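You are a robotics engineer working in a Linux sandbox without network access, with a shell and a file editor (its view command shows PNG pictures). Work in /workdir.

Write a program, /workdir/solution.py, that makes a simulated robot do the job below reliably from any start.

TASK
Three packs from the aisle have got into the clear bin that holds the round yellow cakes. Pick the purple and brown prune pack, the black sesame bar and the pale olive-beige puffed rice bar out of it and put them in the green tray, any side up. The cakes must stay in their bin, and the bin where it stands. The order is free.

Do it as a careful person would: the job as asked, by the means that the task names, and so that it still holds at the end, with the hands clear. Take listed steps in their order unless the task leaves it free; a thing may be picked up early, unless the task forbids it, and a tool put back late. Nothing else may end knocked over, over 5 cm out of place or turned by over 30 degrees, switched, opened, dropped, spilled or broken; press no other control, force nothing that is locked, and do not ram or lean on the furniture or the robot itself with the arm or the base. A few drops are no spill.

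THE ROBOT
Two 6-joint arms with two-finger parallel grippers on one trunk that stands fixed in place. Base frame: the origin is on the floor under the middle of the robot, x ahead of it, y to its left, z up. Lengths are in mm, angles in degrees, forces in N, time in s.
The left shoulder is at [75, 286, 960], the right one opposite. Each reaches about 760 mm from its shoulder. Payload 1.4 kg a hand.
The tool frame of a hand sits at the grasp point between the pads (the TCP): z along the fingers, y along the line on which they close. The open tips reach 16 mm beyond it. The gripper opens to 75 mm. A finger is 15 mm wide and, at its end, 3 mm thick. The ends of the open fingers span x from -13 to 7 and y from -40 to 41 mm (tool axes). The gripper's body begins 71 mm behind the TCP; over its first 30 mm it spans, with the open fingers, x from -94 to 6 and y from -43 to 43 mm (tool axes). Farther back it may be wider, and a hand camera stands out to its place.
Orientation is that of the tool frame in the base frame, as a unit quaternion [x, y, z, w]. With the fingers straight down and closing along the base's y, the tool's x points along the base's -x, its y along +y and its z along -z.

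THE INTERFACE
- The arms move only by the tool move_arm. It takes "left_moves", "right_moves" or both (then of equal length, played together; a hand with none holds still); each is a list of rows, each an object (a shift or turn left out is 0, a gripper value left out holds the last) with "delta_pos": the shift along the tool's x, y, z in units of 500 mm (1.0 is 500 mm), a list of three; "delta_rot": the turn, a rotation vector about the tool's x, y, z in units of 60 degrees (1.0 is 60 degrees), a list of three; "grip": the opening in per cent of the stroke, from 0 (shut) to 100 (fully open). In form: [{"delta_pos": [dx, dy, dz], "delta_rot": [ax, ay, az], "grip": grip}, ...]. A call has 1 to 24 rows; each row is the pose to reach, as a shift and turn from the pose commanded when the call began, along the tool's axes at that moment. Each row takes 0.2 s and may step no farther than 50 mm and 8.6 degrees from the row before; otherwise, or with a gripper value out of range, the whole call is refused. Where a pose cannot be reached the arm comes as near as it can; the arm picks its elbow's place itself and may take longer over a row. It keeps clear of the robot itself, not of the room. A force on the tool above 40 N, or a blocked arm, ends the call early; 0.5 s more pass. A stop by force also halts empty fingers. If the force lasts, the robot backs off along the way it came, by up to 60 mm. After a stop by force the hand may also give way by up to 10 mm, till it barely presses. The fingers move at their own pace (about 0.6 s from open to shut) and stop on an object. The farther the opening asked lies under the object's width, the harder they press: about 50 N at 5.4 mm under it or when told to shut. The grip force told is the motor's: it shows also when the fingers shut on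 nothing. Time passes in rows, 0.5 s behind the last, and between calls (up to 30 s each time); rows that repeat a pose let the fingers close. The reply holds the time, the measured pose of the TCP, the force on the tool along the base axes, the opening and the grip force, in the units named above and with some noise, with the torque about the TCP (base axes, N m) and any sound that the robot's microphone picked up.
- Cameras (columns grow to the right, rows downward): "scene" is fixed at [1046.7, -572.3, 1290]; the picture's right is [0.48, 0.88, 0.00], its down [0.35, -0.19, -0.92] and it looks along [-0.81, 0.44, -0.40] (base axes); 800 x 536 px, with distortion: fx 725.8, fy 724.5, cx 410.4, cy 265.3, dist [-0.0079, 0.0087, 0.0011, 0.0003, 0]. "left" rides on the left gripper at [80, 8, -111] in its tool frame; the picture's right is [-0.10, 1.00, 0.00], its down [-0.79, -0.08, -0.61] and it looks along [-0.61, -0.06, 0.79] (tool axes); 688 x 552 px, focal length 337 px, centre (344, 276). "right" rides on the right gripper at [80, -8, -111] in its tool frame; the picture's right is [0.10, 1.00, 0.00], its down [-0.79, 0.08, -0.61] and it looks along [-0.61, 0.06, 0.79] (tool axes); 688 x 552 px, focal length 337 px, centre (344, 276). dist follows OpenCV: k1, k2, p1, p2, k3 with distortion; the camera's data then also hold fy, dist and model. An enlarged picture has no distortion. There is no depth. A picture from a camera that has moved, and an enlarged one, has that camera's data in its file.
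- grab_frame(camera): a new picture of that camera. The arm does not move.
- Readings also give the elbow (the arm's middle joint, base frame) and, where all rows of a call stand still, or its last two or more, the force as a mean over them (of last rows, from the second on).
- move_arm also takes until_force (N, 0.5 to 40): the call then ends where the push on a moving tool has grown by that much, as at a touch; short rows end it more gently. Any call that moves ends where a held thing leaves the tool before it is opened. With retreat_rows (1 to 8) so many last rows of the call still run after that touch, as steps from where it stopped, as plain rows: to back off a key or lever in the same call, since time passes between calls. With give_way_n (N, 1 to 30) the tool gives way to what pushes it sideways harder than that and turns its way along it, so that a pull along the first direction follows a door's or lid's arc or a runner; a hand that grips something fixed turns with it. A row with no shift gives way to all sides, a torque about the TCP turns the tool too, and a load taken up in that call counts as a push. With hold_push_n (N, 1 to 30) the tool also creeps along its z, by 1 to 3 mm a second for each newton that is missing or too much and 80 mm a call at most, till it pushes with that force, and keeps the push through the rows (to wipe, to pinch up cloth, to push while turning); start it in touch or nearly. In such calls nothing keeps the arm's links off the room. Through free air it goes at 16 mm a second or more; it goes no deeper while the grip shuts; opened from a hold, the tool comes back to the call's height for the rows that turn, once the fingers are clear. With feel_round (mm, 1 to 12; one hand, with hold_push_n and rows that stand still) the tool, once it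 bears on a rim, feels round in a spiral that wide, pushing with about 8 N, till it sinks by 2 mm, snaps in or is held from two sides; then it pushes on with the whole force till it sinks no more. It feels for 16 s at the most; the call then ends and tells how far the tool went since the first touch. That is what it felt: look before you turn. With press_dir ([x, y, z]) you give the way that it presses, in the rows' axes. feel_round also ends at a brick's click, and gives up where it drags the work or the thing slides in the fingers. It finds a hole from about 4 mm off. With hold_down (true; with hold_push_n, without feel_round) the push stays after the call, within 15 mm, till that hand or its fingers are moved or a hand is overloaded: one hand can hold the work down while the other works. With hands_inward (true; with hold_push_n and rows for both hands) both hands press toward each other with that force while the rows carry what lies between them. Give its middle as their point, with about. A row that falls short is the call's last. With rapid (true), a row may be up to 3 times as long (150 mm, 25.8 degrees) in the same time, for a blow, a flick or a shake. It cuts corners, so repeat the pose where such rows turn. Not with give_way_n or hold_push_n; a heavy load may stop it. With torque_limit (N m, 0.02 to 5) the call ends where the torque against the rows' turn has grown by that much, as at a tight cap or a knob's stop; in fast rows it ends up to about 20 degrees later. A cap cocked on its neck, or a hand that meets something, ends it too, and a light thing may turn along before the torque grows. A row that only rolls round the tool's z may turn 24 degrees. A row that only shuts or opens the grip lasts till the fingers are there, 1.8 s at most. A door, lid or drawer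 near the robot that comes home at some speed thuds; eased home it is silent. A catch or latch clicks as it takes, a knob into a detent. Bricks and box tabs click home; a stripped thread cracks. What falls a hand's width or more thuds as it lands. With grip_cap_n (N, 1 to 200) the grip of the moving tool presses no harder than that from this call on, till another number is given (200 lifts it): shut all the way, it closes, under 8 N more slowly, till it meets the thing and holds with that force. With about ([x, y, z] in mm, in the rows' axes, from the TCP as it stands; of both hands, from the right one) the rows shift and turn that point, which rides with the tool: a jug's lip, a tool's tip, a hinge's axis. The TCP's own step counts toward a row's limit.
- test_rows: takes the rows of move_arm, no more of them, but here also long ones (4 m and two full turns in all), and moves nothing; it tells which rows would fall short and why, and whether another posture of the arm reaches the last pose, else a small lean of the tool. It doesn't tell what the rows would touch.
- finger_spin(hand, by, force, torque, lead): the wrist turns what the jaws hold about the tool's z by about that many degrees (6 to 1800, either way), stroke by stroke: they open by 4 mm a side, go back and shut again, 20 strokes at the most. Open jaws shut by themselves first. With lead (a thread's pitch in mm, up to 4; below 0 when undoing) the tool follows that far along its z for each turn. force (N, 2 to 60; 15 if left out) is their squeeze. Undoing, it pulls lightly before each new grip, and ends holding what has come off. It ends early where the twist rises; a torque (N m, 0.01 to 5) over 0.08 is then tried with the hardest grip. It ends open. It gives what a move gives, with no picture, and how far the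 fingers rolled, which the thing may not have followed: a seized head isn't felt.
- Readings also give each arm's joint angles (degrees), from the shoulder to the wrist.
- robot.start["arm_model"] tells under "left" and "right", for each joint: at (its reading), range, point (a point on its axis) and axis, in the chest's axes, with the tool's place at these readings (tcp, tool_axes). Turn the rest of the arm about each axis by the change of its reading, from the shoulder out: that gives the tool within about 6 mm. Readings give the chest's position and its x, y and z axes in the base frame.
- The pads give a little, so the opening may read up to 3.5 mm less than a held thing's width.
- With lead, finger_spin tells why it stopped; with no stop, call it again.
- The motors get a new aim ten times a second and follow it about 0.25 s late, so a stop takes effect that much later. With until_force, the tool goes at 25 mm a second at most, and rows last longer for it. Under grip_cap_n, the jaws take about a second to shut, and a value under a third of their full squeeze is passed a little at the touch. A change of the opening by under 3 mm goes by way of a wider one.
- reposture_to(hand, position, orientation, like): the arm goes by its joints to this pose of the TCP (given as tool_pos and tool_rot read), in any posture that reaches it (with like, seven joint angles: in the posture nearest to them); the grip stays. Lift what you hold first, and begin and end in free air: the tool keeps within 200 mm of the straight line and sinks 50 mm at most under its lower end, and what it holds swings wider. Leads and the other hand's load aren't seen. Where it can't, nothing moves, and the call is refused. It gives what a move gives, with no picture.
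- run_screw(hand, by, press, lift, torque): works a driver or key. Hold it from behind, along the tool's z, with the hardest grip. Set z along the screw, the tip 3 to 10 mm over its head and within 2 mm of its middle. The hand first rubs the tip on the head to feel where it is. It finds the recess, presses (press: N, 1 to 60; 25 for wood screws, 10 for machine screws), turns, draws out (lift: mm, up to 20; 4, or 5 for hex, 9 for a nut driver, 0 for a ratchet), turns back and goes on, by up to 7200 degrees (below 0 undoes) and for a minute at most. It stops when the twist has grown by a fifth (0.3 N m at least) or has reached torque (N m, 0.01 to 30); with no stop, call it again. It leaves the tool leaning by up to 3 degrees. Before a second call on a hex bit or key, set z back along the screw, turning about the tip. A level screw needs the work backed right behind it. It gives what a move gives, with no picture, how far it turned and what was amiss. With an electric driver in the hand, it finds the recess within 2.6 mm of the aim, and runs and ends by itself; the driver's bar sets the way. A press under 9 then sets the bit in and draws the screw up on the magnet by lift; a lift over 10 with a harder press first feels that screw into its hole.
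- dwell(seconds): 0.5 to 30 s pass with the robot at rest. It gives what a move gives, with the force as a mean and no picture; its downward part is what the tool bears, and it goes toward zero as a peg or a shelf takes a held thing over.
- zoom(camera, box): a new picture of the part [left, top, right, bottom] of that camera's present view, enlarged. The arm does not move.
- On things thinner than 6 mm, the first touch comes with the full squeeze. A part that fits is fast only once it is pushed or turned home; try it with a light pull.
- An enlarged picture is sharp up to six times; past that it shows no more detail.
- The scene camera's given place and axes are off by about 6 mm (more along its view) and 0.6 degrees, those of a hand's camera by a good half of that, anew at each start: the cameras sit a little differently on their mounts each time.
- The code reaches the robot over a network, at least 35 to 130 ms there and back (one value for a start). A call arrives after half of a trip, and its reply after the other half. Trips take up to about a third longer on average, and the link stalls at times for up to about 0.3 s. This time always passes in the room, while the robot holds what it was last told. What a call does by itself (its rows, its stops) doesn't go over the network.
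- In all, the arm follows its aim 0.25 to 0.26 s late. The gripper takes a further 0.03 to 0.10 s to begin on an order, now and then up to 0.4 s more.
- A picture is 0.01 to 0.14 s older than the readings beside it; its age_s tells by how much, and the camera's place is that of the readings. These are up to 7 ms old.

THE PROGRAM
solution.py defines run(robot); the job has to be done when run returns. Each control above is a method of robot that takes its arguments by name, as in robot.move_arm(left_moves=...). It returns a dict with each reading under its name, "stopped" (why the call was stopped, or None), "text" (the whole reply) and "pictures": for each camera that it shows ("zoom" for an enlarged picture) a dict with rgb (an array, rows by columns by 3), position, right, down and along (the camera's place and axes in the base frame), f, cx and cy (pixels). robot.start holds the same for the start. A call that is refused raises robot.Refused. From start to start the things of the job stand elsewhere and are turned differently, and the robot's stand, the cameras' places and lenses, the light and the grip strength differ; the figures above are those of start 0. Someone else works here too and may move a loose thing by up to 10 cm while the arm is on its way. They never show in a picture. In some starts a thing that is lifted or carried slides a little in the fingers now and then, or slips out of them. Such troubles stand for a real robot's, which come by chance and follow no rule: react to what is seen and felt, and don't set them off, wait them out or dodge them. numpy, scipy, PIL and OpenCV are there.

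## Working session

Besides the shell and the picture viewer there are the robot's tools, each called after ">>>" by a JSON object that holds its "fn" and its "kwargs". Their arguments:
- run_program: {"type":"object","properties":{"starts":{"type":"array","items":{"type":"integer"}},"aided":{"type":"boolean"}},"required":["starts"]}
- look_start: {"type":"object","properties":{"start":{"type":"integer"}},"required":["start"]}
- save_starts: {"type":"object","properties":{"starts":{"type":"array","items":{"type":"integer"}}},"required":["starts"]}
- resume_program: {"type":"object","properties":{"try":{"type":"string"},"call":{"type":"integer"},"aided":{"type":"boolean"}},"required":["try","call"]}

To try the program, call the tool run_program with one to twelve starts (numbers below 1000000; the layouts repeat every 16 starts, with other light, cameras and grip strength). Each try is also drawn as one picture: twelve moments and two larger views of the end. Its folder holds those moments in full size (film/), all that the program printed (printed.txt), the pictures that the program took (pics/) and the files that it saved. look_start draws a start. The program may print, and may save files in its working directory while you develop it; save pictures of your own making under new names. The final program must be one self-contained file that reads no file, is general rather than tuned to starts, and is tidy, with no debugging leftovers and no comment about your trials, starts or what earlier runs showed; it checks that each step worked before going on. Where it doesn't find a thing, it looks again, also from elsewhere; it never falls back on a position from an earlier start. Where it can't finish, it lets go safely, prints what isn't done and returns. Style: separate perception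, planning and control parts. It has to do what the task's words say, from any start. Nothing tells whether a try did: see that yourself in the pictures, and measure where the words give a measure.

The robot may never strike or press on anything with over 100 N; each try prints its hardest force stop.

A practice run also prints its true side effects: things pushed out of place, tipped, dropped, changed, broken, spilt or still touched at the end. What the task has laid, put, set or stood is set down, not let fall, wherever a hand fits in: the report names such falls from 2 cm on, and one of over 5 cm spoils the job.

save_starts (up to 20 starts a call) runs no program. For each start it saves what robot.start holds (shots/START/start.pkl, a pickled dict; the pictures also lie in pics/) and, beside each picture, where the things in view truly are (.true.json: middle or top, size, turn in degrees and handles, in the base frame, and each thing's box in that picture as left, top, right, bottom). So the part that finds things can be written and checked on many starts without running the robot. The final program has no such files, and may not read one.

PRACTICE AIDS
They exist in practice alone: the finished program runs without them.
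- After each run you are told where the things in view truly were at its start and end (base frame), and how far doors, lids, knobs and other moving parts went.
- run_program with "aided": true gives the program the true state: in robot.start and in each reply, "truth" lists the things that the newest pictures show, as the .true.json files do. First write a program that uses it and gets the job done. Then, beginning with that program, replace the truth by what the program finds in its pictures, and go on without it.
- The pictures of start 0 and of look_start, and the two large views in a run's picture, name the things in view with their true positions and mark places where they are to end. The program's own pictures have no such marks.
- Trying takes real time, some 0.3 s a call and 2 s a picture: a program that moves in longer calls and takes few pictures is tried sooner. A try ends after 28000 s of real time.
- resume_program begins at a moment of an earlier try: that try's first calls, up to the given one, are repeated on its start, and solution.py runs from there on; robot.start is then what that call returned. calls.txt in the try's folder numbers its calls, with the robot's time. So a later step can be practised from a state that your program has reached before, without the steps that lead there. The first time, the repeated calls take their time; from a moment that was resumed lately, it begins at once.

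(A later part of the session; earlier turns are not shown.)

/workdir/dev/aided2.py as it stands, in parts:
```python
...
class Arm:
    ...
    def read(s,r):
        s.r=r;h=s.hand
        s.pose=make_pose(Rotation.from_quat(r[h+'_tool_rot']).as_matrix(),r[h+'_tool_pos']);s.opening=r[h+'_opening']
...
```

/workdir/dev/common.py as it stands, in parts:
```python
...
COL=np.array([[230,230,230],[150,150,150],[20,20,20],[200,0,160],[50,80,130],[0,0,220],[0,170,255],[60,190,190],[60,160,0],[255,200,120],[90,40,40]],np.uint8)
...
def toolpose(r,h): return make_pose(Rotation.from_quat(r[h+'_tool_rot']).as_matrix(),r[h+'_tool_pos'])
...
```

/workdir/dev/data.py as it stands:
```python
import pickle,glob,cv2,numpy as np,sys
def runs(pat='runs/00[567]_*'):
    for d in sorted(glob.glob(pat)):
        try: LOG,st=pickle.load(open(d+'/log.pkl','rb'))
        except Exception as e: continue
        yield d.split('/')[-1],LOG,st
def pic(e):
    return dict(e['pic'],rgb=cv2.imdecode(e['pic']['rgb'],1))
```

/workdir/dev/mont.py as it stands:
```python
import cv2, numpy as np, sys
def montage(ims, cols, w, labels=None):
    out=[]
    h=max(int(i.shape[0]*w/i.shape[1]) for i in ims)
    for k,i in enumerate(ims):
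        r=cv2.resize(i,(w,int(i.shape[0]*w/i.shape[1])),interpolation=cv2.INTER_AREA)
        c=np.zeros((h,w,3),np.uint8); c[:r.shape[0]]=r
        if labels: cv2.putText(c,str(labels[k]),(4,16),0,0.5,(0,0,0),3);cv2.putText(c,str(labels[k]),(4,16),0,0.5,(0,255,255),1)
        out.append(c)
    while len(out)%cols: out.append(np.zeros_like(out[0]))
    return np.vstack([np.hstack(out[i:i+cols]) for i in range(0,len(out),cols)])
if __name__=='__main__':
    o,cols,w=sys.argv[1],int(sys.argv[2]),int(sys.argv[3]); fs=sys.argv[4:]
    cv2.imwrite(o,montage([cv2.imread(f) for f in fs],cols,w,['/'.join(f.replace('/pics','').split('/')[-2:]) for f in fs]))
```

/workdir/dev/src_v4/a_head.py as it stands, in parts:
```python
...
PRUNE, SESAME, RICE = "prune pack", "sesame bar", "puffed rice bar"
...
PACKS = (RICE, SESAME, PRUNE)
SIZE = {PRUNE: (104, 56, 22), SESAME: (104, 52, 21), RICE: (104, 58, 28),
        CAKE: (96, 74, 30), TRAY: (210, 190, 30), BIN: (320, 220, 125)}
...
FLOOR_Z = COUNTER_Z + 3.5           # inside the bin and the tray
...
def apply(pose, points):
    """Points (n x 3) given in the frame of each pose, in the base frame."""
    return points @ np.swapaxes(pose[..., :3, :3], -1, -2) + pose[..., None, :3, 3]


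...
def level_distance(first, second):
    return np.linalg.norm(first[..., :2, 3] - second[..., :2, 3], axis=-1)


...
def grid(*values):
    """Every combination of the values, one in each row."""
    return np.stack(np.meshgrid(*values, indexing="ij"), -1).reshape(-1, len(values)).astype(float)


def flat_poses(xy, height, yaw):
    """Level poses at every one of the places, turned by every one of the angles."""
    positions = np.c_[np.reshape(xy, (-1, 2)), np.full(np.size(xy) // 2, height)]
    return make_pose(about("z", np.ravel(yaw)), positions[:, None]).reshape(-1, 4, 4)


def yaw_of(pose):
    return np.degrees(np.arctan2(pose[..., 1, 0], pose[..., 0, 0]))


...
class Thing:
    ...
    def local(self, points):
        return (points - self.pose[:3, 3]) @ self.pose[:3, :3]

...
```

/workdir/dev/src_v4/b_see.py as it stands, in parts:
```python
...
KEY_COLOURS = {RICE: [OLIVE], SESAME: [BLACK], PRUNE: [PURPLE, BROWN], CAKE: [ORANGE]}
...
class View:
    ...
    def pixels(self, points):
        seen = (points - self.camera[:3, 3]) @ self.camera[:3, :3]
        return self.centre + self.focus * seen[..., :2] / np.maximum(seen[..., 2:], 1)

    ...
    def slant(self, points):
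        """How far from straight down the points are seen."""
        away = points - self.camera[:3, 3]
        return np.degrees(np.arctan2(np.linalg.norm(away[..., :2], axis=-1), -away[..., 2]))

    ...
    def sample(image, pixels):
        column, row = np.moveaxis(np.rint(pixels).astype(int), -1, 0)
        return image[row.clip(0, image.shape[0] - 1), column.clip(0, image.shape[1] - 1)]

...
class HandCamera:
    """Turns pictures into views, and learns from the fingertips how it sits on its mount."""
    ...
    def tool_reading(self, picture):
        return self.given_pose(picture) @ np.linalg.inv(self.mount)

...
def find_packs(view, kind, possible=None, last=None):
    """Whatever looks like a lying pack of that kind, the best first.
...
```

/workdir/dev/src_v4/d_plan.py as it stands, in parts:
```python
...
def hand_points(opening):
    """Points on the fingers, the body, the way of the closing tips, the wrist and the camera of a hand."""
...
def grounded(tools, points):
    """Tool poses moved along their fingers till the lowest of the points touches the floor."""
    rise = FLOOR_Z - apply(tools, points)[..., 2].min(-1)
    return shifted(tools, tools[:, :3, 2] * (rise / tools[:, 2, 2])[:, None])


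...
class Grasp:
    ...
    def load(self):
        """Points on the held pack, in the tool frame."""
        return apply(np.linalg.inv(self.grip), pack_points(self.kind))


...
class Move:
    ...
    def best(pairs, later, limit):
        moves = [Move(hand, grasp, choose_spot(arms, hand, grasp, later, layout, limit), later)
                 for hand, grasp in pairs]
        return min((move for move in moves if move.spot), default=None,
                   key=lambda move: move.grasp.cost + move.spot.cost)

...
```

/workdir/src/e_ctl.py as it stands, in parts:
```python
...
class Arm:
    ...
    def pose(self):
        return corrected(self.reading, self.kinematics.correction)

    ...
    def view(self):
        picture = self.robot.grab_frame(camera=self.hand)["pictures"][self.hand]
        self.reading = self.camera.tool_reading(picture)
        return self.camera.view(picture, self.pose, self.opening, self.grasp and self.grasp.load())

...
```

View /workdir/pics/ends18.jpg

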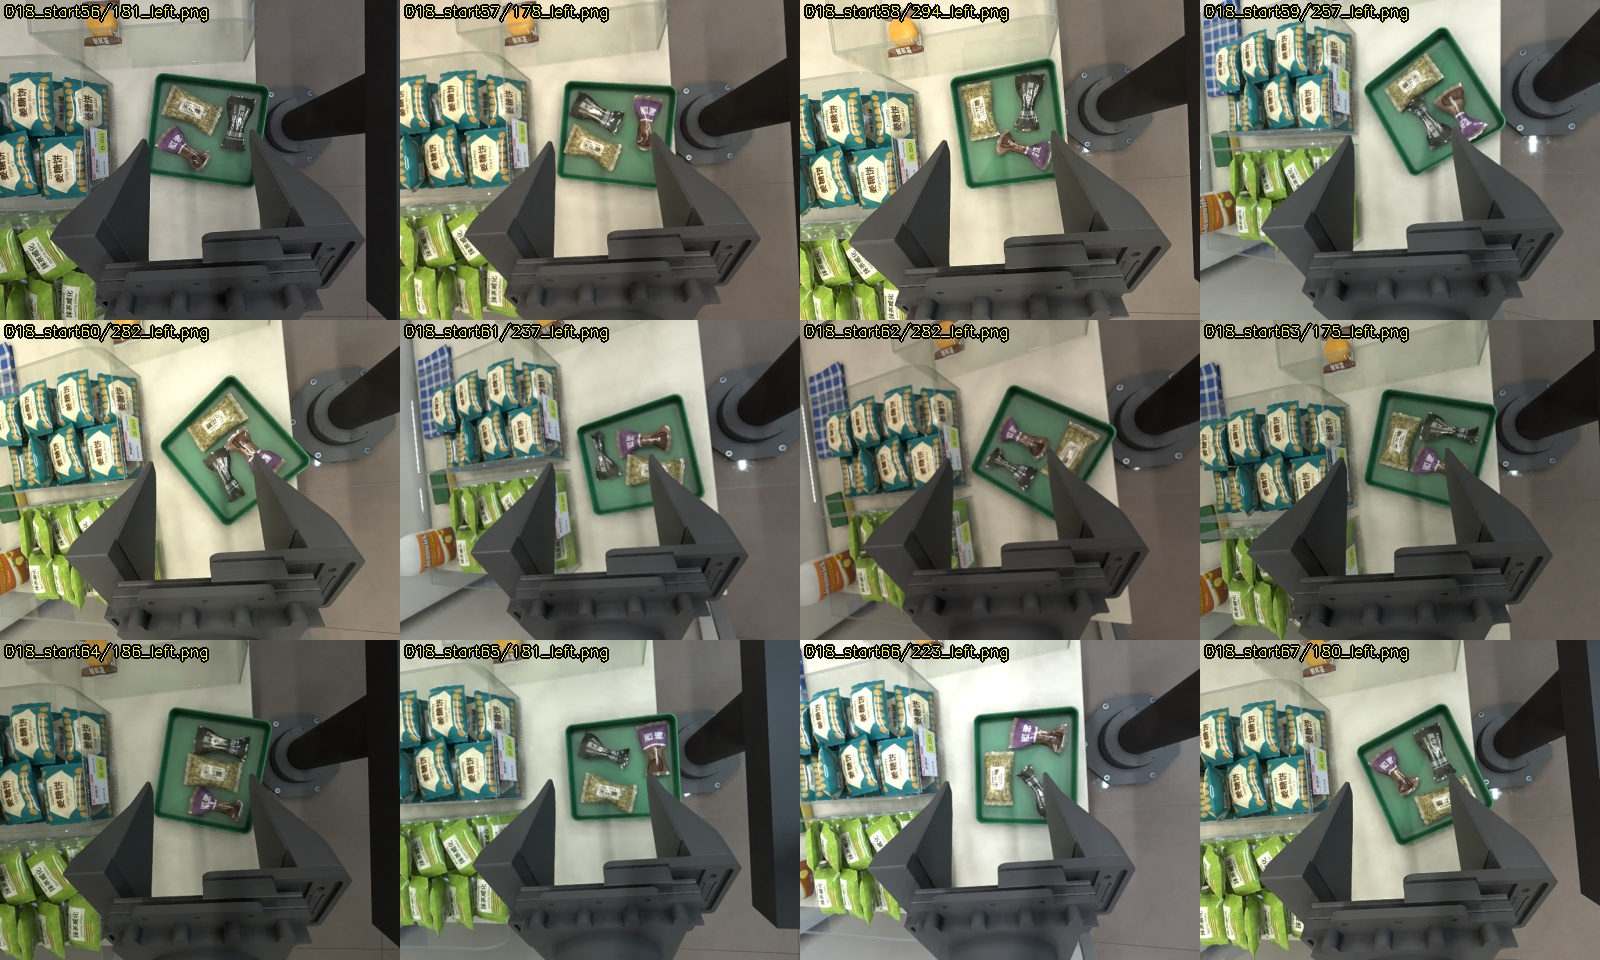

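View /workdir/pics/bins18.jpg

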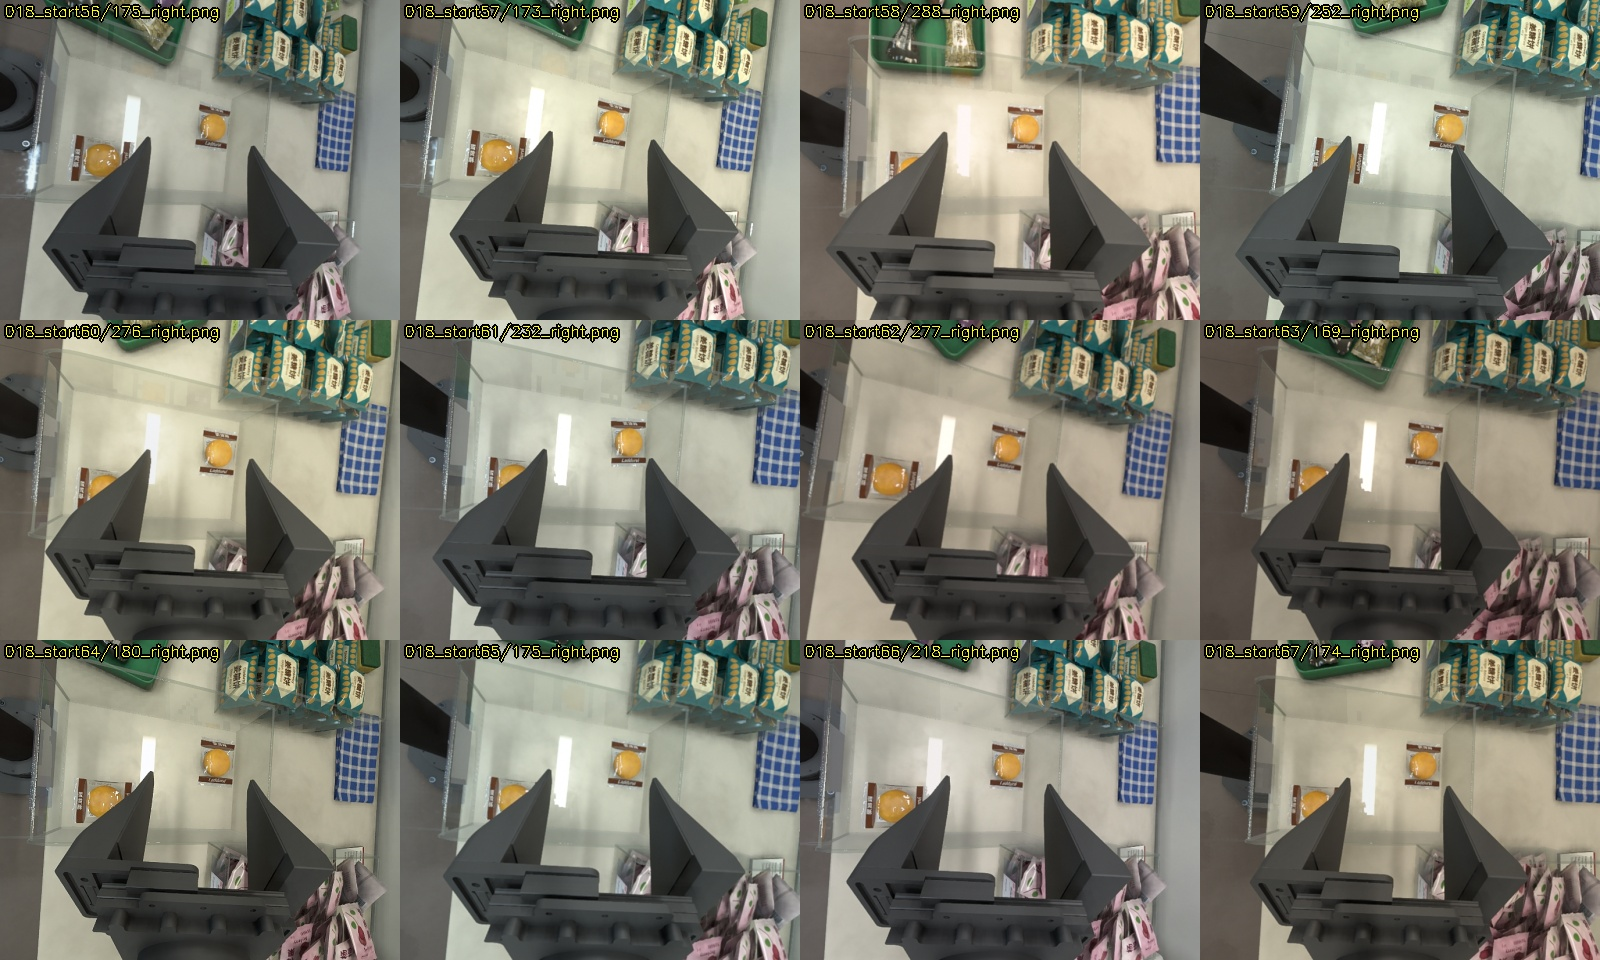

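View /workdir/pics/s59.jpg

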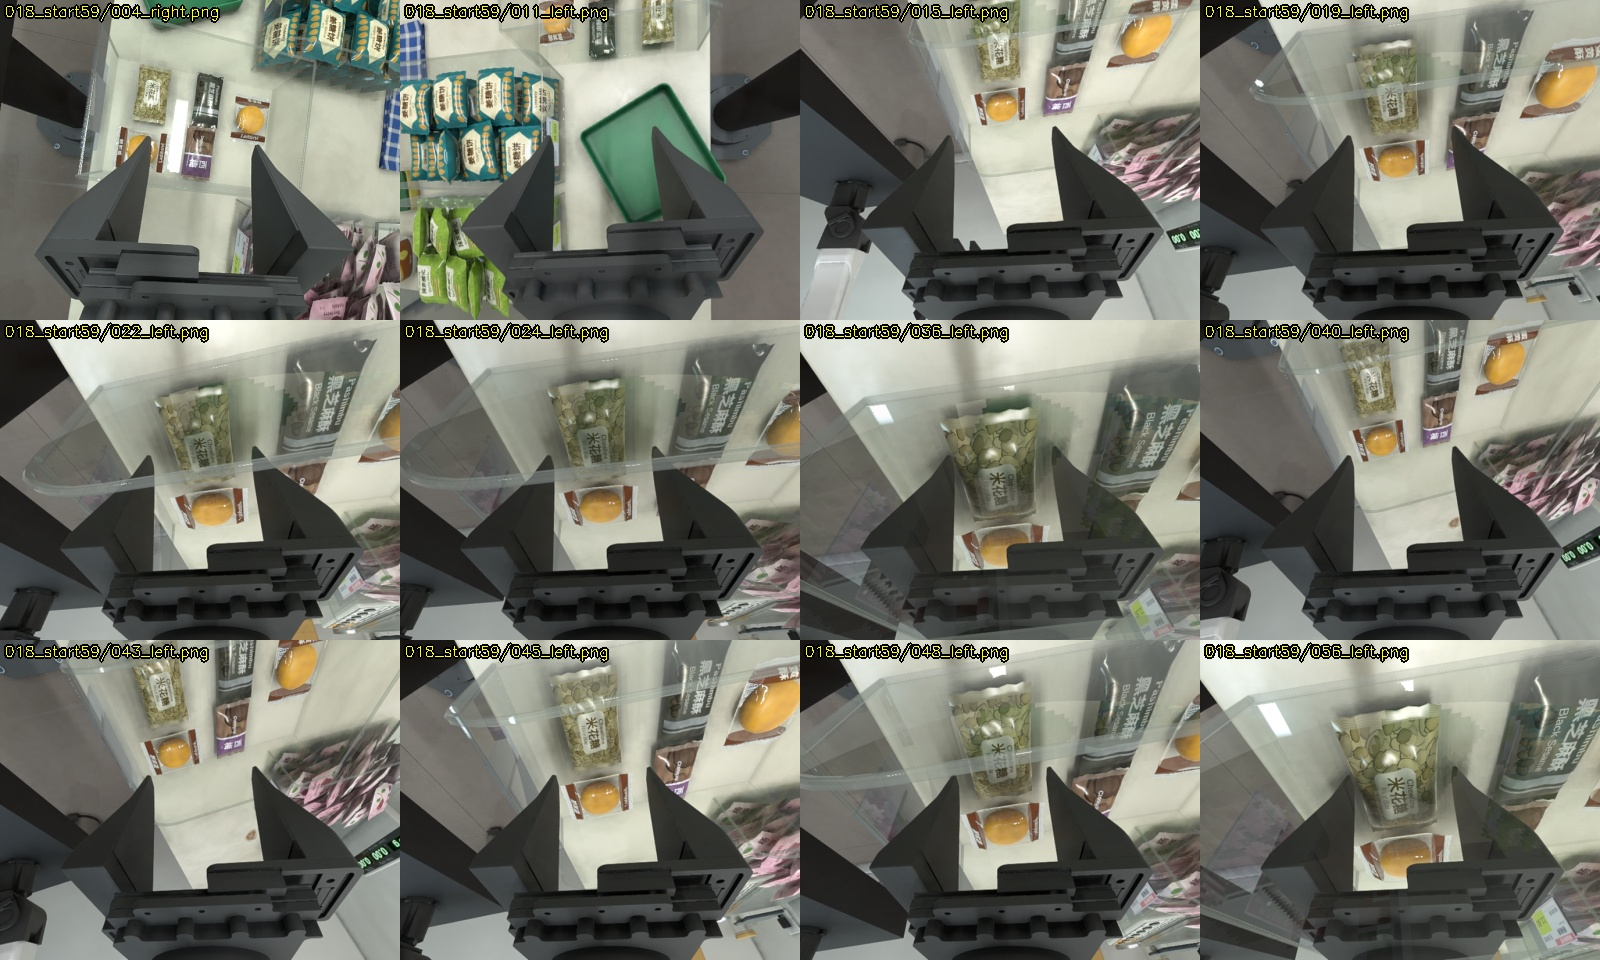

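>>> {"fn": "run_program", "kwargs": {"starts": [1603,3205,4806,6410,8011,9615,16006,32007,48010,64013,80014,96004]}}

```text
start 1603: the program ran to its end; ended at 405 s after 219 calls; force stops 0; side effects: none; picture: runs/019_start1603/film.png
truly, at the start (base frame, mm): prune pack middle [515.0, -160.0, 815.0], turned -90.0 degrees; returns tray middle [424.0, 196.0, 815.0], turned -70.0 degrees; sesame bar middle [519.0, -56.0, 814.0], turned -90.0 degrees; puffed rice bar middle [415.0, -65.0, 818.0], turned -90.0 degrees; egg yolk cake bin middle [499.0, -110.0, 862.0], turned -90.0 degrees; egg cake pack middle [410.0, -170.0, 819.0], turned 0.0 degrees; ginger biscuit pack middle [639.0, 84.0, 834.0], turned -91.0 degrees; bayberry sachet middle [640.0, -412.0, 849.0], turned 173.0 degrees; ginger biscuit pack middle [656.0, 189.0, 878.0], turned -88.0 degrees; ginger biscuit pack middle [641.0, 190.0, 833.0], turned -91.0 degrees; bayberry sachet middle [653.0, -417.0, 825.0], turned -91.0 degrees; egg cake pack middle [610.0, -80.0, 819.0], turned -90.0 degrees
truly, at the end (base frame, mm): prune pack middle [469.0, 175.0, 816.0]; returns tray middle [422.0, 194.0, 815.0], turned -71.0 degrees; sesame bar middle [393.0, 150.0, 815.0]; puffed rice bar middle [386.0, 241.0, 816.0]; egg cake pack middle [410.0, -170.0, 819.0], turned 0.0 degrees; egg yolk cake bin middle [499.0, -110.0, 862.0], turned -90.0 degrees; bayberry sachet middle [640.0, -412.0, 849.0], turned 173.0 degrees; matcha wafer pack middle [635.0, 431.0, 830.0], turned -89.0 degrees; matcha wafer pack middle [640.0, 325.0, 831.0], turned -89.0 degrees; matcha wafer pack middle [656.0, 424.0, 869.0], turned -96.0 degrees; bayberry sachet middle [666.0, -301.0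, 880.0], turned 61.0 degrees; bayberry sachet middle [653.0, -417.0, 825.0], turned -91.0 degrees; bayberry sachet middle [663.0, -316.0, 846.0], turned -149.0 degrees; bayberry sachet middle [689.0, -284.0, 897.0], turned -92.0 degrees; matcha wafer pack middle [671.0, 431.0, 831.0], turned -89.0 degrees; matcha wafer pack middle [674.0, 324.0, 831.0], turned -89.0 degrees
truly, parts that move: top middle bench drawer slides from 0 (shut) to 400 (open) mm: 0 at the start, 0 to 0 on the way, 0 at the end
Setback: the puffed rice bar is not between the fingers

start 3205: the program ran to its end; ended at 331 s after 167 calls; force stops 0; side effects: none; picture: runs/019_start3205/film.png
truly, at the start (base frame, mm): prune pack middle [515.0, -160.0, 815.0], turned -90.0 degrees; returns tray middle [437.0, 153.0, 815.0], turned -165.0 degrees; sesame bar middle [519.0, -56.0, 814.0], turned -90.0 degrees; puffed rice bar middle [415.0, -65.0, 818.0], turned -90.0 degrees; egg cake pack middle [410.0, -170.0, 819.0], turned 0.0 degrees; egg yolk cake bin middle [499.0, -110.0, 862.0], turned -90.0 degrees; ginger biscuit pack middle [639.0, 84.0, 834.0], turned -91.0 degrees; egg cake pack middle [610.0, -80.0, 819.0], turned -90.0 degrees; bayberry sachet middle [640.0, -412.0, 849.0], turned 173.0 degrees; ginger biscuit pack middle [656.0, 189.0, 878.0], turned -88.0 degrees; ginger biscuit pack middle [641.0, 190.0, 833.0], turned -91.0 degrees; bayberry sachet middle [653.0, -417.0, 825.0], turned -91.0 degrees
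truly, at the end (base frame, mm): prune pack middle [417.0, 106.0, 816.0]; returns tray middle [437.0, 153.0, 815.0], turned -165.0 degrees; sesame bar middle [403.0, 183.0, 816.0]; puffed rice bar middle [495.0, 152.0, 818.0]; egg cake pack middle [410.0, -170.0, 819.0], turned 0.0 degrees; egg yolk cake bin middle [499.0, -110.0, 862.0], turned -90.0 degrees; bayberry sachet middle [640.0, -412.0, 849.0], turned 173.0 degrees; matcha wafer pack middle [635.0, 431.0, 830.0], turned -89.0 degrees; matcha wafer pack middle [656.0, 424.0, 869.0], turned -96.0 degrees; matcha wafer pack middle [640.0, 325.0, 831.0], turned -89.0 degrees; bayberry sachet middle [666.0, -301.0, 880.0], turned 61.0 degrees; bayberry sachet middle [653.0, -417.0, 825.0], turned -91.0 degrees; bayberry sachet middle [663.0, -316.0, 846.0], turned -149.0 degrees; bayberry sachet middle [689.0, -284.0, 897.0], turned -92.0 degrees; matcha wafer pack middle [671.0, 431.0, 831.0], turned -89.0 degrees; matcha wafer pack middle [674.0, 324.0, 831.0], turned -89.0 degrees
truly, parts that move: top middle bench drawer slides from 0 (shut) to 400 (open) mm: 0 at the start, 0 to 0 on the way, 0 at the end
Setback: the puffed rice bar is not where it was

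start 4806: the program ran to its end; ended at 348 s after 190 calls; force stops 0; side effects: none; picture: runs/019_start4806/film.png
truly, at the start (base frame, mm): prune pack middle [565.0, -160.0, 815.0], turned -90.0 degrees; returns tray middle [517.0, 148.0, 815.0], turned 103.0 degrees; sesame bar middle [569.0, -56.0, 814.0], turned -90.0 degrees; puffed rice bar middle [465.0, -65.0, 818.0], turned -90.0 degrees; egg cake pack middle [460.0, -170.0, 819.0], turned 0.0 degrees; egg yolk cake bin middle [549.0, -110.0, 862.0], turned -90.0 degrees
truly, at the end (base frame, mm): prune pack middle [515.0, 111.0, 815.0]; returns tray middle [518.0, 146.0, 815.0], turned 103.0 degrees; sesame bar middle [566.0, 196.0, 816.0]; puffed rice bar middle [478.0, 200.0, 817.0]; egg cake pack middle [460.0, -170.0, 819.0], turned 0.0 degrees; egg yolk cake bin middle [549.0, -110.0, 862.0], turned -90.0 degrees; bayberry sachet middle [690.0, -412.0, 849.0], turned 173.0 degrees; matcha wafer pack middle [685.0, 431.0, 830.0], turned -89.0 degrees; matcha wafer pack middle [706.0, 424.0, 869.0], turned -96.0 degrees; matcha wafer pack middle [690.0, 325.0, 831.0], turned -89.0 degrees
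truly, parts that move: top left bench drawer slides from 0 (shut) to 400 (open) mm: 0 at the start, 0 to 0 on the way, 0 at the end

start 6410: the program ran to its end; ended at 371 s after 199 calls; force stops 0; side effects: none; picture: runs/019_start6410/film.png
truly, at the start (base frame, mm): prune pack middle [565.0, -160.0, 815.0], turned -90.0 degrees; returns tray middle [470.0, 124.0, 815.0], turned 93.0 degrees; sesame bar middle [569.0, -56.0, 814.0], turned -90.0 degrees; puffed rice bar middle [465.0, -65.0, 818.0], turned -90.0 degrees; egg cake pack middle [460.0, -170.0, 819.0], turned 0.0 degrees; egg yolk cake bin middle [549.0, -110.0, 862.0], turned -90.0 degrees
truly, at the end (base frame, mm): prune pack middle [442.0, 176.0, 816.0]; returns tray middle [468.0, 119.0, 815.0], turned 92.0 degrees; sesame bar middle [418.0, 84.0, 814.0]; puffed rice bar middle [519.0, 87.0, 817.0]; egg cake pack middle [460.0, -170.0, 819.0], turned 0.0 degrees; egg yolk cake bin middle [549.0, -110.0, 862.0], turned -90.0 degrees; bayberry sachet middle [690.0, -412.0, 849.0], turned 173.0 degrees; matcha wafer pack middle [685.0, 431.0, 830.0], turned -89.0 degrees; matcha wafer pack middle [690.0, 325.0, 831.0], turned -89.0 degrees; matcha wafer pack middle [705.0, 424.0, 869.0], turned -96.0 degrees; bayberry sachet middle [717.0, -301.0, 880.0], turned 61.0 degrees
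truly, parts that move: top left bench drawer slides from 0 (shut) to 400 (open) mm: 0 at the start, 0 to 0 on the way, 0 at the end

start 8011: the program ran to its end; ended at 408 s after 223 calls; force stops 0; side effects: none; picture: runs/019_start8011/film.png
truly, at the start (base frame, mm): prune pack middle [515.0, -160.0, 815.0], turned -90.0 degrees; returns tray middle [435.0, 196.0, 815.0], turned 119.0 degrees; sesame bar middle [519.0, -56.0, 814.0], turned -90.0 degrees; puffed rice bar middle [415.0, -65.0, 818.0], turned -90.0 degrees; egg yolk cake bin middle [499.0, -110.0, 862.0], turned -90.0 degrees; egg cake pack middle [410.0, -170.0, 819.0], turned 0.0 degrees; bayberry sachet middle [640.0, -412.0, 849.0], turned 173.0 degrees; ginger biscuit pack middle [639.0, 84.0, 834.0], turned -91.0 degrees; ginger biscuit pack middle [656.0, 189.0, 878.0], turned -88.0 degrees; bayberry sachet middle [653.0, -417.0, 825.0], turned -91.0 degrees; ginger biscuit pack middle [641.0, 190.0, 833.0], turned -91.0 degrees
truly, at the end (base frame, mm): prune pack middle [402.0, 194.0, 815.0]; returns tray middle [439.0, 190.0, 815.0], turned 119.0 degrees; sesame bar middle [459.0, 233.0, 814.0]; puffed rice bar middle [492.0, 139.0, 816.0]; egg cake pack middle [410.0, -170.0, 819.0], turned 0.0 degrees; egg yolk cake bin middle [499.0, -110.0, 862.0], turned -90.0 degrees; bayberry sachet middle [640.0, -412.0, 849.0], turned 173.0 degrees; matcha wafer pack middle [635.0, 431.0, 830.0], turned -89.0 degrees; matcha wafer pack middle [656.0, 424.0, 869.0], turned -96.0 degrees; matcha wafer pack middle [640.0, 325.0, 831.0], turned -89.0 degrees; bayberry sachet middle [666.0, -301.0, 880.0], turned 61.0 degrees; bayberry sachet middle [653.0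, -417.0, 825.0], turned -91.0 degrees; bayberry sachet middle [663.0, -316.0, 846.0], turned -149.0 degrees; bayberry sachet middle [689.0, -284.0, 897.0], turned -92.0 degrees; matcha wafer pack middle [671.0, 431.0, 831.0], turned -89.0 degrees; bayberry sachet middle [702.0, -405.0, 888.0], turned 150.0 degrees
truly, parts that move: top middle bench drawer slides from 0 (shut) to 400 (open) mm: 0 at the start, 0 to 0 on the way, 0 at the end; top left bench drawer slides from 0 (shut) to 400 (open) mm: 0 at the start, 0 to 0 on the way, 0 at the end
Setback: the puffed rice bar is not between the fingers
Setback: the prune pack is not where it was

start 9615: the program ran to its end; ended at 346 s after 170 calls; force stops 0; side effects: none; picture: runs/019_start9615/film.png
truly, at the start (base frame, mm): prune pack middle [515.0, -160.0, 815.0], turned -90.0 degrees; returns tray middle [448.0, 141.0, 815.0], turned 162.0 degrees; sesame bar middle [519.0, -56.0, 814.0], turned -90.0 degrees; puffed rice bar middle [415.0, -65.0, 818.0], turned -90.0 degrees; egg cake pack middle [410.0, -170.0, 819.0], turned 0.0 degrees; egg yolk cake bin middle [499.0, -110.0, 862.0], turned -90.0 degrees; ginger biscuit pack middle [639.0, 84.0, 834.0], turned -91.0 degrees; bayberry sachet middle [640.0, -412.0, 849.0], turned 173.0 degrees; egg cake pack middle [610.0, -80.0, 819.0], turned -90.0 degrees; ginger biscuit pack middle [656.0, 189.0, 878.0], turned -88.0 degrees; bayberry sachet middle [653.0, -417.0, 825.0], turned -91.0 degrees; ginger biscuit pack middle [641.0, 190.0, 833.0], turned -91.0 degrees
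truly, at the end (base frame, mm): prune pack middle [497.0, 159.0, 817.0]; returns tray middle [450.0, 142.0, 815.0], turned 162.0 degrees; sesame bar middle [473.0, 98.0, 816.0]; puffed rice bar middle [386.0, 128.0, 816.0]; egg cake pack middle [410.0, -170.0, 819.0], turned 0.0 degrees; egg yolk cake bin middle [499.0, -110.0, 862.0], turned -90.0 degrees; bayberry sachet middle [640.0, -412.0, 849.0], turned 173.0 degrees; matcha wafer pack middle [635.0, 431.0, 830.0], turned -89.0 degrees; matcha wafer pack middle [656.0, 424.0, 869.0], turned -96.0 degrees; matcha wafer pack middle [640.0, 325.0, 831.0], turned -89.0 degrees; bayberry sachet middle [666.0, -301.0, 880.0], turned 61.0 degrees; bayberry sachet middle [653.0, -417.0, 825.0], turned -91.0 degrees; bayberry sachet middle [663.0, -316.0, 846.0], turned -149.0 degrees; bayberry sachet middle [689.0, -284.0, 897.0], turned -92.0 degrees; matcha wafer pack middle [671.0, 431.0, 831.0], turned -89.0 degrees; bayberry sachet middle [702.0, -405.0, 888.0], turned 150.0 degrees
truly, parts that move: top middle bench drawer slides from 0 (shut) to 400 (open) mm: 0 at the start, 0 to 0 on the way, 0 at the end; top left bench drawer slides from 0 (shut) to 400 (open) mm: 0 at the start, 0 to 0 on the way, 0 at the end
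Setback: the puffed rice bar is not between the fingers

start 16006: the program ran to its end; ended at 384 s after 203 calls; force stops 0; side effects: none; picture: runs/019_start16006/film.png
truly, at the start (base frame, mm): prune pack middle [565.0, -160.0, 815.0], turned -90.0 degrees; returns tray middle [517.0, 148.0, 815.0], turned 103.0 degrees; sesame bar middle [569.0, -56.0, 814.0], turned -90.0 degrees; puffed rice bar middle [465.0, -65.0, 818.0], turned -90.0 degrees; egg cake pack middle [460.0, -170.0, 819.0], turned 0.0 degrees; egg yolk cake bin middle [549.0, -110.0, 862.0], turned -90.0 degrees
truly, at the end (base frame, mm): prune pack middle [506.0, 117.0, 815.0]; returns tray middle [516.0, 146.0, 815.0], turned 103.0 degrees; sesame bar middle [467.0, 200.0, 814.0]; puffed rice bar middle [557.0, 189.0, 817.0]; egg cake pack middle [460.0, -170.0, 819.0], turned 0.0 degrees; egg yolk cake bin middle [549.0, -110.0, 862.0], turned -90.0 degrees; bayberry sachet middle [690.0, -412.0, 849.0], turned 173.0 degrees; matcha wafer pack middle [685.0, 431.0, 830.0], turned -89.0 degrees; matcha wafer pack middle [706.0, 424.0, 869.0], turned -96.0 degrees; matcha wafer pack middle [690.0, 325.0, 831.0], turned -89.0 degrees
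truly, parts that move: top left bench drawer slides from 0 (shut) to 400 (open) mm: 0 at the start, 0 to 0 on the way, 0 at the end
Setback: the prune pack is not where it was

start 32007: the program ran to its end; ended at 368 s after 195 calls; force stops 0; side effects: none; picture: runs/019_start32007/film.png
truly, at the start (base frame, mm): prune pack middle [565.0, -210.0, 815.0], turned -90.0 degrees; returns tray middle [499.0, 125.0, 815.0], turned 126.0 degrees; sesame bar middle [569.0, -106.0, 814.0], turned -90.0 degrees; puffed rice bar middle [465.0, -115.0, 818.0], turned -90.0 degrees; egg cake pack middle [460.0, -220.0, 819.0], turned 0.0 degrees; egg yolk cake bin middle [549.0, -160.0, 862.0], turned -90.0 degrees
truly, at the end (base frame, mm): prune pack middle [505.0, 159.0, 815.0]; returns tray middle [500.0, 128.0, 815.0], turned 126.0 degrees; sesame bar middle [444.0, 133.0, 816.0]; puffed rice bar middle [507.0, 60.0, 816.0]; egg cake pack middle [460.0, -220.0, 819.0], turned 0.0 degrees; egg yolk cake bin middle [549.0, -160.0, 862.0], turned -90.0 degrees; matcha wafer pack middle [685.0, 381.0, 830.0], turned -89.0 degrees; matcha wafer pack middle [706.0, 374.0, 869.0], turned -96.0 degrees; bayberry sachet middle [716.0, -351.0, 880.0], turned 61.0 degrees

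start 48010: the program ran to its end; ended at 420 s after 217 calls; force stops 0; side effects: none; picture: runs/019_start48010/film.png
truly, at the start (base frame, mm): prune pack middle [565.0, -160.0, 815.0], turned -90.0 degrees; returns tray middle [470.0, 124.0, 815.0], turned 93.0 degrees; sesame bar middle [569.0, -56.0, 814.0], turned -90.0 degrees; puffed rice bar middle [465.0, -65.0, 818.0], turned -90.0 degrees; egg cake pack middle [460.0, -170.0, 819.0], turned 0.0 degrees; egg yolk cake bin middle [549.0, -110.0, 862.0], turned -90.0 degrees
truly, at the end (base frame, mm): prune pack middle [423.0, 101.0, 816.0]; returns tray middle [471.0, 120.0, 815.0], turned 92.0 degrees; sesame bar middle [468.0, 180.0, 814.0]; puffed rice bar middle [502.0, 74.0, 818.0]; egg cake pack middle [460.0, -170.0, 819.0], turned 0.0 degrees; egg yolk cake bin middle [549.0, -110.0, 862.0], turned -90.0 degrees; bayberry sachet middle [690.0, -412.0, 849.0], turned 173.0 degrees; matcha wafer pack middle [685.0, 431.0, 830.0], turned -89.0 degrees; matcha wafer pack middle [690.0, 325.0, 831.0], turned -89.0 degrees; matcha wafer pack middle [706.0, 424.0, 869.0], turned -96.0 degrees; bayberry sachet middle [716.0, -301.0, 880.0], turned 61.0 degrees
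truly, parts that move: top left bench drawer slides from 0 (shut) to 400 (open) mm: 0 at the start, 0 to 0 on the way, 0 at the end
Setback: the puffed rice bar is not where it was

start 64013: the program ran to its end; ended at 440 s after 243 calls; force stops 0; side effects: none; picture: runs/019_start64013/film.png
truly, at the start (base frame, mm): prune pack middle [515.0, -210.0, 815.0], turned -90.0 degrees; returns tray middle [449.0, 204.0, 815.0], turned 7.0 degrees; sesame bar middle [519.0, -106.0, 814.0], turned -90.0 degrees; puffed rice bar middle [415.0, -115.0, 818.0], turned -90.0 degrees; egg cake pack middle [410.0, -220.0, 819.0], turned 0.0 degrees; egg yolk cake bin middle [499.0, -160.0, 862.0], turned -90.0 degrees; ginger biscuit pack middle [656.0, 139.0, 878.0], turned -88.0 degrees; bayberry sachet middle [640.0, -462.0, 849.0], turned 173.0 degrees; ginger biscuit pack middle [639.0, 34.0, 834.0], turned -91.0 degrees; ginger biscuit pack middle [641.0, 140.0, 833.0], turned -91.0 degrees
truly, at the end (base frame, mm): prune pack middle [425.0, 159.0, 816.0]; returns tray middle [454.0, 205.0, 815.0], turned 7.0 degrees; sesame bar middle [503.0, 190.0, 815.0]; puffed rice bar middle [408.0, 240.0, 816.0]; egg cake pack middle [410.0, -220.0, 819.0], turned 0.0 degrees; egg yolk cake bin middle [499.0, -160.0, 862.0], turned -90.0 degrees; matcha wafer pack middle [635.0, 381.0, 830.0], turned -89.0 degrees; matcha wafer pack middle [656.0, 374.0, 869.0], turned -96.0 degrees; bayberry sachet middle [666.0, -351.0, 880.0], turned 61.0 degrees; matcha wafer pack middle [640.0, 275.0, 831.0], turned -89.0 degrees; bayberry sachet middle [663.0, -366.0, 846.0], turned -149.0 degrees; bayberry sachet middle [689.0, -334.0, 897.0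], turned -92.0 degrees; matcha wafer pack middle [671.0, 381.0, 831.0], turned -89.0 degrees; bayberry sachet middle [669.0, -348.0, 813.0], turned 68.0 degrees; matcha wafer pack middle [674.0, 274.0, 831.0], turned -89.0 degrees; bayberry sachet middle [702.0, -455.0, 888.0], turned 150.0 degrees

start 80014: the program ran to its end; ended at 383 s after 195 calls; force stops 0; side effects: none; picture: runs/019_start80014/film.png
truly, at the start (base frame, mm): prune pack middle [515.0, -210.0, 815.0], turned -90.0 degrees; returns tray middle [447.0, 142.0, 815.0], turned -36.0 degrees; sesame bar middle [519.0, -106.0, 814.0], turned -90.0 degrees; puffed rice bar middle [415.0, -115.0, 818.0], turned -90.0 degrees; egg yolk cake bin middle [499.0, -160.0, 862.0], turned -90.0 degrees; egg cake pack middle [410.0, -220.0, 819.0], turned 0.0 degrees; ginger biscuit pack middle [639.0, 34.0, 834.0], turned -91.0 degrees; ginger biscuit pack middle [656.0, 139.0, 878.0], turned -88.0 degrees; bayberry sachet middle [640.0, -462.0, 849.0], turned 173.0 degrees; ginger biscuit pack middle [641.0, 140.0, 833.0], turned -91.0 degrees; egg cake pack middle [610.0, -130.0, 819.0], turned -90.0 degrees
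truly, at the end (base frame, mm): prune pack middle [453.0, 83.0, 815.0]; returns tray middle [448.0, 131.0, 815.0], turned -34.0 degrees; sesame bar middle [383.0, 154.0, 815.0]; puffed rice bar middle [499.0, 147.0, 817.0]; egg cake pack middle [410.0, -220.0, 819.0], turned 0.0 degrees; egg yolk cake bin middle [499.0, -160.0, 862.0], turned -90.0 degrees; matcha wafer pack middle [635.0, 381.0, 830.0], turned -89.0 degrees; bayberry sachet middle [640.0, -462.0, 849.0], turned 173.0 degrees; matcha wafer pack middle [656.0, 374.0, 869.0], turned -96.0 degrees; bayberry sachet middle [666.0, -351.0, 880.0], turned 61.0 degrees; bayberry sachet middle [663.0, -366.0, 846.0], turned -149.0 degrees; matcha wafer pack middle [640.0, 275.0, 831.0], turned -89.0 degrees; bayberry sachet middle [689.0, -334.0, 897.0], turned -92.0 degrees; bayberry sachet middle [653.0, -467.0, 825.0], turned -91.0 degrees; matcha wafer pack middle [671.0, 381.0, 831.0], turned -89.0 degrees; bayberry sachet middle [669.0, -348.0, 813.0], turned 68.0 degrees

start 96004: the program ran to its end; ended at 310 s after 154 calls; force stops 0; side effects: none; picture: runs/019_start96004/film.png
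truly, at the start (base frame, mm): prune pack middle [515.0, -210.0, 815.0], turned -90.0 degrees; returns tray middle [429.0, 147.0, 815.0], turned -150.0 degrees; sesame bar middle [519.0, -106.0, 814.0], turned -90.0 degrees; puffed rice bar middle [415.0, -115.0, 818.0], turned -90.0 degrees; egg cake pack middle [410.0, -220.0, 819.0], turned 0.0 degrees; egg yolk cake bin middle [499.0, -160.0, 862.0], turned -90.0 degrees; egg cake pack middle [610.0, -130.0, 819.0], turned -90.0 degrees; bayberry sachet middle [666.0, -351.0, 880.0], turned 61.0 degrees; bayberry sachet middle [689.0, -334.0, 897.0], turned -92.0 degrees; bayberry sachet middle [663.0, -366.0, 846.0], turned -149.0 degrees; ginger biscuit pack middle [639.0, 34.0, 834.0], turned -91.0 degrees; ginger biscuit pack middle [656.0, 139.0, 878.0], turned -88.0 degrees; bayberry sachet middle [669.0, -348.0, 813.0], turned 68.0 degrees; ginger biscuit pack middle [641.0, 140.0, 833.0], turned -91.0 degrees; bayberry sachet middle [701.0, -349.0, 858.0], turned 82.0 degrees; bayberry sachet middle [640.0, -462.0, 849.0], turned 173.0 degrees
truly, at the end (base frame, mm): prune pack middle [380.0, 120.0, 814.0]; returns tray middle [431.0, 147.0, 815.0], turned -150.0 degrees; sesame bar middle [439.0, 136.0, 815.0]; puffed rice bar middle [501.0, 154.0, 818.0]; egg cake pack middle [410.0, -220.0, 819.0], turned 0.0 degrees; egg yolk cake bin middle [499.0, -160.0, 862.0], turned -90.0 degrees; matcha wafer pack middle [635.0, 381.0, 830.0], turned -89.0 degrees; matcha wafer pack middle [656.0, 374.0, 869.0], turned -96.0 degrees; bayberry sachet middle [666.0, -351.0, 880.0], turned 61.0 degrees; matcha wafer pack middle [640.0, 275.0, 831.0], turned -89.0 degrees; bayberry sachet middle [663.0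, -366.0, 846.0], turned -149.0 degrees; bayberry sachet middle [689.0, -334.0, 897.0], turned -92.0 degrees; bayberry sachet middle [653.0, -467.0, 825.0], turned -91.0 degrees; matcha wafer pack middle [671.0, 381.0, 831.0], turned -89.0 degrees; bayberry sachet middle [669.0, -348.0, 813.0], turned 68.0 degrees; matcha wafer pack middle [674.0, 274.0, 831.0], turned -89.0 degrees
```

```bash
cd /workdir && export OMP_NUM_THREADS=1 OPENBLAS_NUM_THREADS=1 && cat > dev/t12.py <<'P'
exec(open('dev/common.py').read())
import json
ims=[];lab=[]
for d in ('018_start59','019_start1603','019_start8011','019_start9615'):
    fs=sorted(glob.glob(f'runs/{d}/pics/*.png'))[3:]
    zs=[json.load(open(f[:-3]+'json'))['position'][2] for f in fs]
    k=next(i for i in range(2,len(fs)) if zs[i+1]>zs[i]+60)
    p=json.load(open(fs[k][:-3]+'json'));p['rgb']=cv2.imread(fs[k])[...,::-1]
    st=pickle.load(open('shots/0/start.pkl','rb'));h=fs[k].split('_')[-1][:-4]
    cam=HandCamera(st['pictures'][h],toolpose(st,h));T=cam.tool_reading(p)
    v=cam.view(p,T,75)
    print(d,fs[k],T[:3,3],'camera',v.camera[:3,3],'slant of tcp',v.slant(T[:3,3]))
    for t in find_packs(v,RICE,None,Thing(RICE,flat_poses(T[:2,3],817,90)[0])): print('   ',t.xy,yaw_of(t.pose).round(),round(t.score,2),round(t.shown,2),t.local(T[:3,3]),v.slant(t.pose[:3,3]).round())
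    ims+=[p['rgb'][...,::-1].copy(),COL[v.colours]];lab+=[d,'']
cv2.imwrite('pics/m.jpg',montage(ims,4,400,lab))
P
python3 dev/t12.py
```

```text
018_start59 runs/018_start59/pics/036_left.png [419.44 -56.84 826.33] camera [427.9  32.3 930. ] slant of tcp 40.81848602015374
    [421.11  -4.69] 84.0 0.31 0.79 [-52.06  -3.47   8.83] 18.0
    [439.36 -18.19] 59.0 0.26 0.91 [-43.4   -2.59   8.83] 25.0
    [435.98 -54.93] 152.0 0.25 0.77 [13.68  9.49  8.83] 38.0
    [419.85 -40.14] 96.0 0.2 0.99 [-16.56   2.28   9.33] 33.0
019_start1603 runs/019_start1603/pics/033_left.png [412.65 -77.82 834.66] camera [398.3  15.3 934.1] slant of tcp 43.45407315046241
    [417.96 -86.3 ] 138.0 0.33 0.88 [ 9.6  -2.8  17.16] 42.0
    [411.01 -84.14] 99.0 0.32 0.99 [ 6.   -2.58 17.66] 41.0
    [384.05 -56.94] 139.0 0.24 0.96 [-35.26  -3.17  17.16] 32.0
019_start8011 runs/019_start8011/pics/032_left.png [416.38 -57.39 824.42] camera [428.8  36.5 923.4] slant of tcp 43.73515585516308
    [408.46 -52.57] 8.0 0.26 0.76 [ 7.21 -5.82  6.92] 41.0
    [414.06 -33.19] 90.0 0.17 0.99 [-24.19  -2.42   7.42] 34.0
    [376.56 -17.27] 91.0 0.14 0.85 [-40.58 -39.35   6.92] 35.0
019_start9615 runs/019_start9615/pics/032_left.png [427.59 -40.61 823.51] camera [440.4  52.8 922.9] slant of tcp 43.48968617685274
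    [425.09   0.8 ] 84.0 0.25 0.88 [-40.96  -6.57   6.01] 27.0
    [444.76 -19.07] 39.0 0.24 0.95 [-26.86  -6.11   6.01] 34.0
    [444.17 -51.3 ] 137.0 0.18 0.7 [19.45  3.36  6.01] 45.0
    [422.64 -11.97] 94.0 0.18 0.99 [-28.91  -2.97   6.51] 32.0
```

View /workdir/pics/m.jpg

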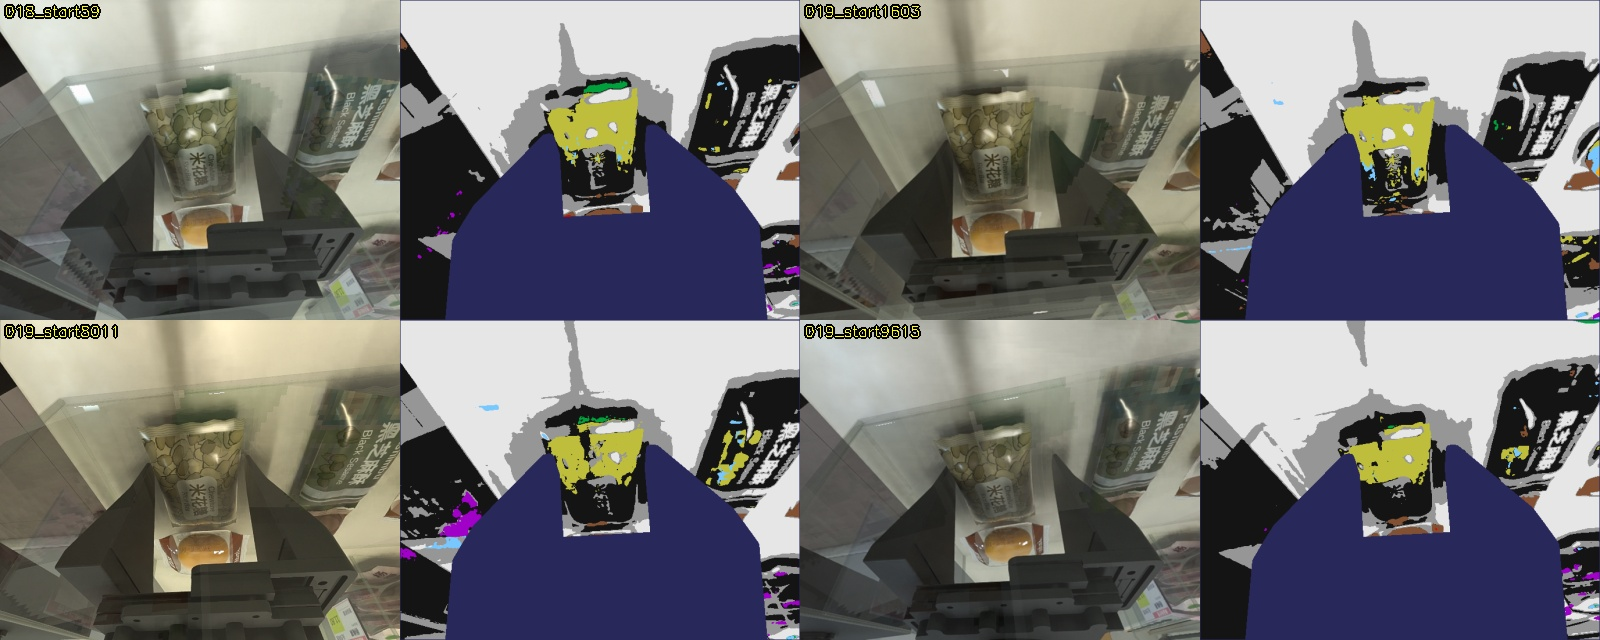

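```bash
cd /workdir && export OMP_NUM_THREADS=1 OPENBLAS_NUM_THREADS=1 && cat > dev/t13.py <<'P'
exec(open('dev/common.py').read())
import json
from multiprocessing import Pool
st=pickle.load(open('shots/0/start.pkl','rb'))
def mk(f):
    p=json.load(open(f[:-3]+'json'));h=f.split('_')[-1][:-4]
    cam=HandCamera(st['pictures'][h],toolpose(st,h));T=cam.tool_reading(p)
    if T[2,3]>852: return None
    p['rgb']=cv2.imread(f)[...,::-1]
    return cam.view(p,grounded(T[None],hand_points(75))[0],75)
def share(v,kind,dy=0):
    pts=apply(v.tool,grid(range(14,39,3),np.arange(-14,15,2)+dy,[4]))
    return np.isin(v.sample(v.unscreened,v.pixels(pts)),KEY_COLOURS[kind]).mean()
def work(f):
    v=mk(f)
    if v is None: return None
    kind=max(PACKS,key=lambda k:share(v,k)*(0.4 if k==SESAME else 1))
    T=v.tool;best=max((t for y in(0,180) for t in find_packs(v,kind,lambda P:level_distance(P,T)<70,Thing(kind,flat_poses(T[:2,3],FLOOR_Z+SIZE[kind][2]/2,yaw_of(T)+y)[0]))),key=lambda t:t.score)
    return kind,f,share(v,kind),best.score,best.local(T[:3,3])[:2]
if __name__=='__main__':
    fs=[f for r in('015','017','018','019') for f in sorted(glob.glob(f'runs/{r}_*/pics/*.png')) if '/000_' not in f]
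    with Pool(2) as P: R=[r for r in P.map(work,fs) if r]
    pickle.dump(R,open('dev/landings.pkl','wb'))
    for k in PACKS:
        S=[r for r in R if r[0]==k];print(k,len(S),'share',np.percentile([r[2] for r in S],[0,5,25,50]),'score',np.percentile([r[3] for r in S],[0,5,25,50]))
        for r in sorted(S,key=lambda r:r[3])[:(14 if k==RICE else 5)]: print('    ',r[1][5:],round(r[2],2),round(r[3],2),r[4].round())
P
python3 dev/t13.py
```

```text
multiprocessing.pool.RemoteTraceback: 
"""
Traceback (most recent call last):
  File "/workdir/dev/t13.py", line 18, in work
    T=v.tool;best=max((t for y in(0,180) for t in find_packs(v,kind,lambda P:level_distance(P,T)<70,Thing(kind,flat_poses(T[:2,3],FLOOR_Z+SIZE[kind][2]/2,yaw_of(T)+y)[0]))),key=lambda t:t.score)
                  ~~~^^^^^^^^^^^^^^^^^^^^^^^^^^^^^^^^^^^^^^^^^^^^^^^^^^^^^^^^^^^^^^^^^^^^^^^^^^^^^^^^^^^^^^^^^^^^^^^^^^^^^^^^^^^^^^^^^^^^^^^^^^^^^^^^^^^^^^^^^^^^^^^^^^^^^^^^^^^^^^^^^^^^^^^^^^^^^
ValueError: max() iterable argument is empty
"""

The above exception was the direct cause of the following exception:

Traceback (most recent call last):
  File "/workdir/dev/t13.py", line 22, in <module>
    with Pool(2) as P: R=[r for r in P.map(work,fs) if r]
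                                     ~~~~~^^^^^^^^^
ValueError: max() iterable argument is empty
```

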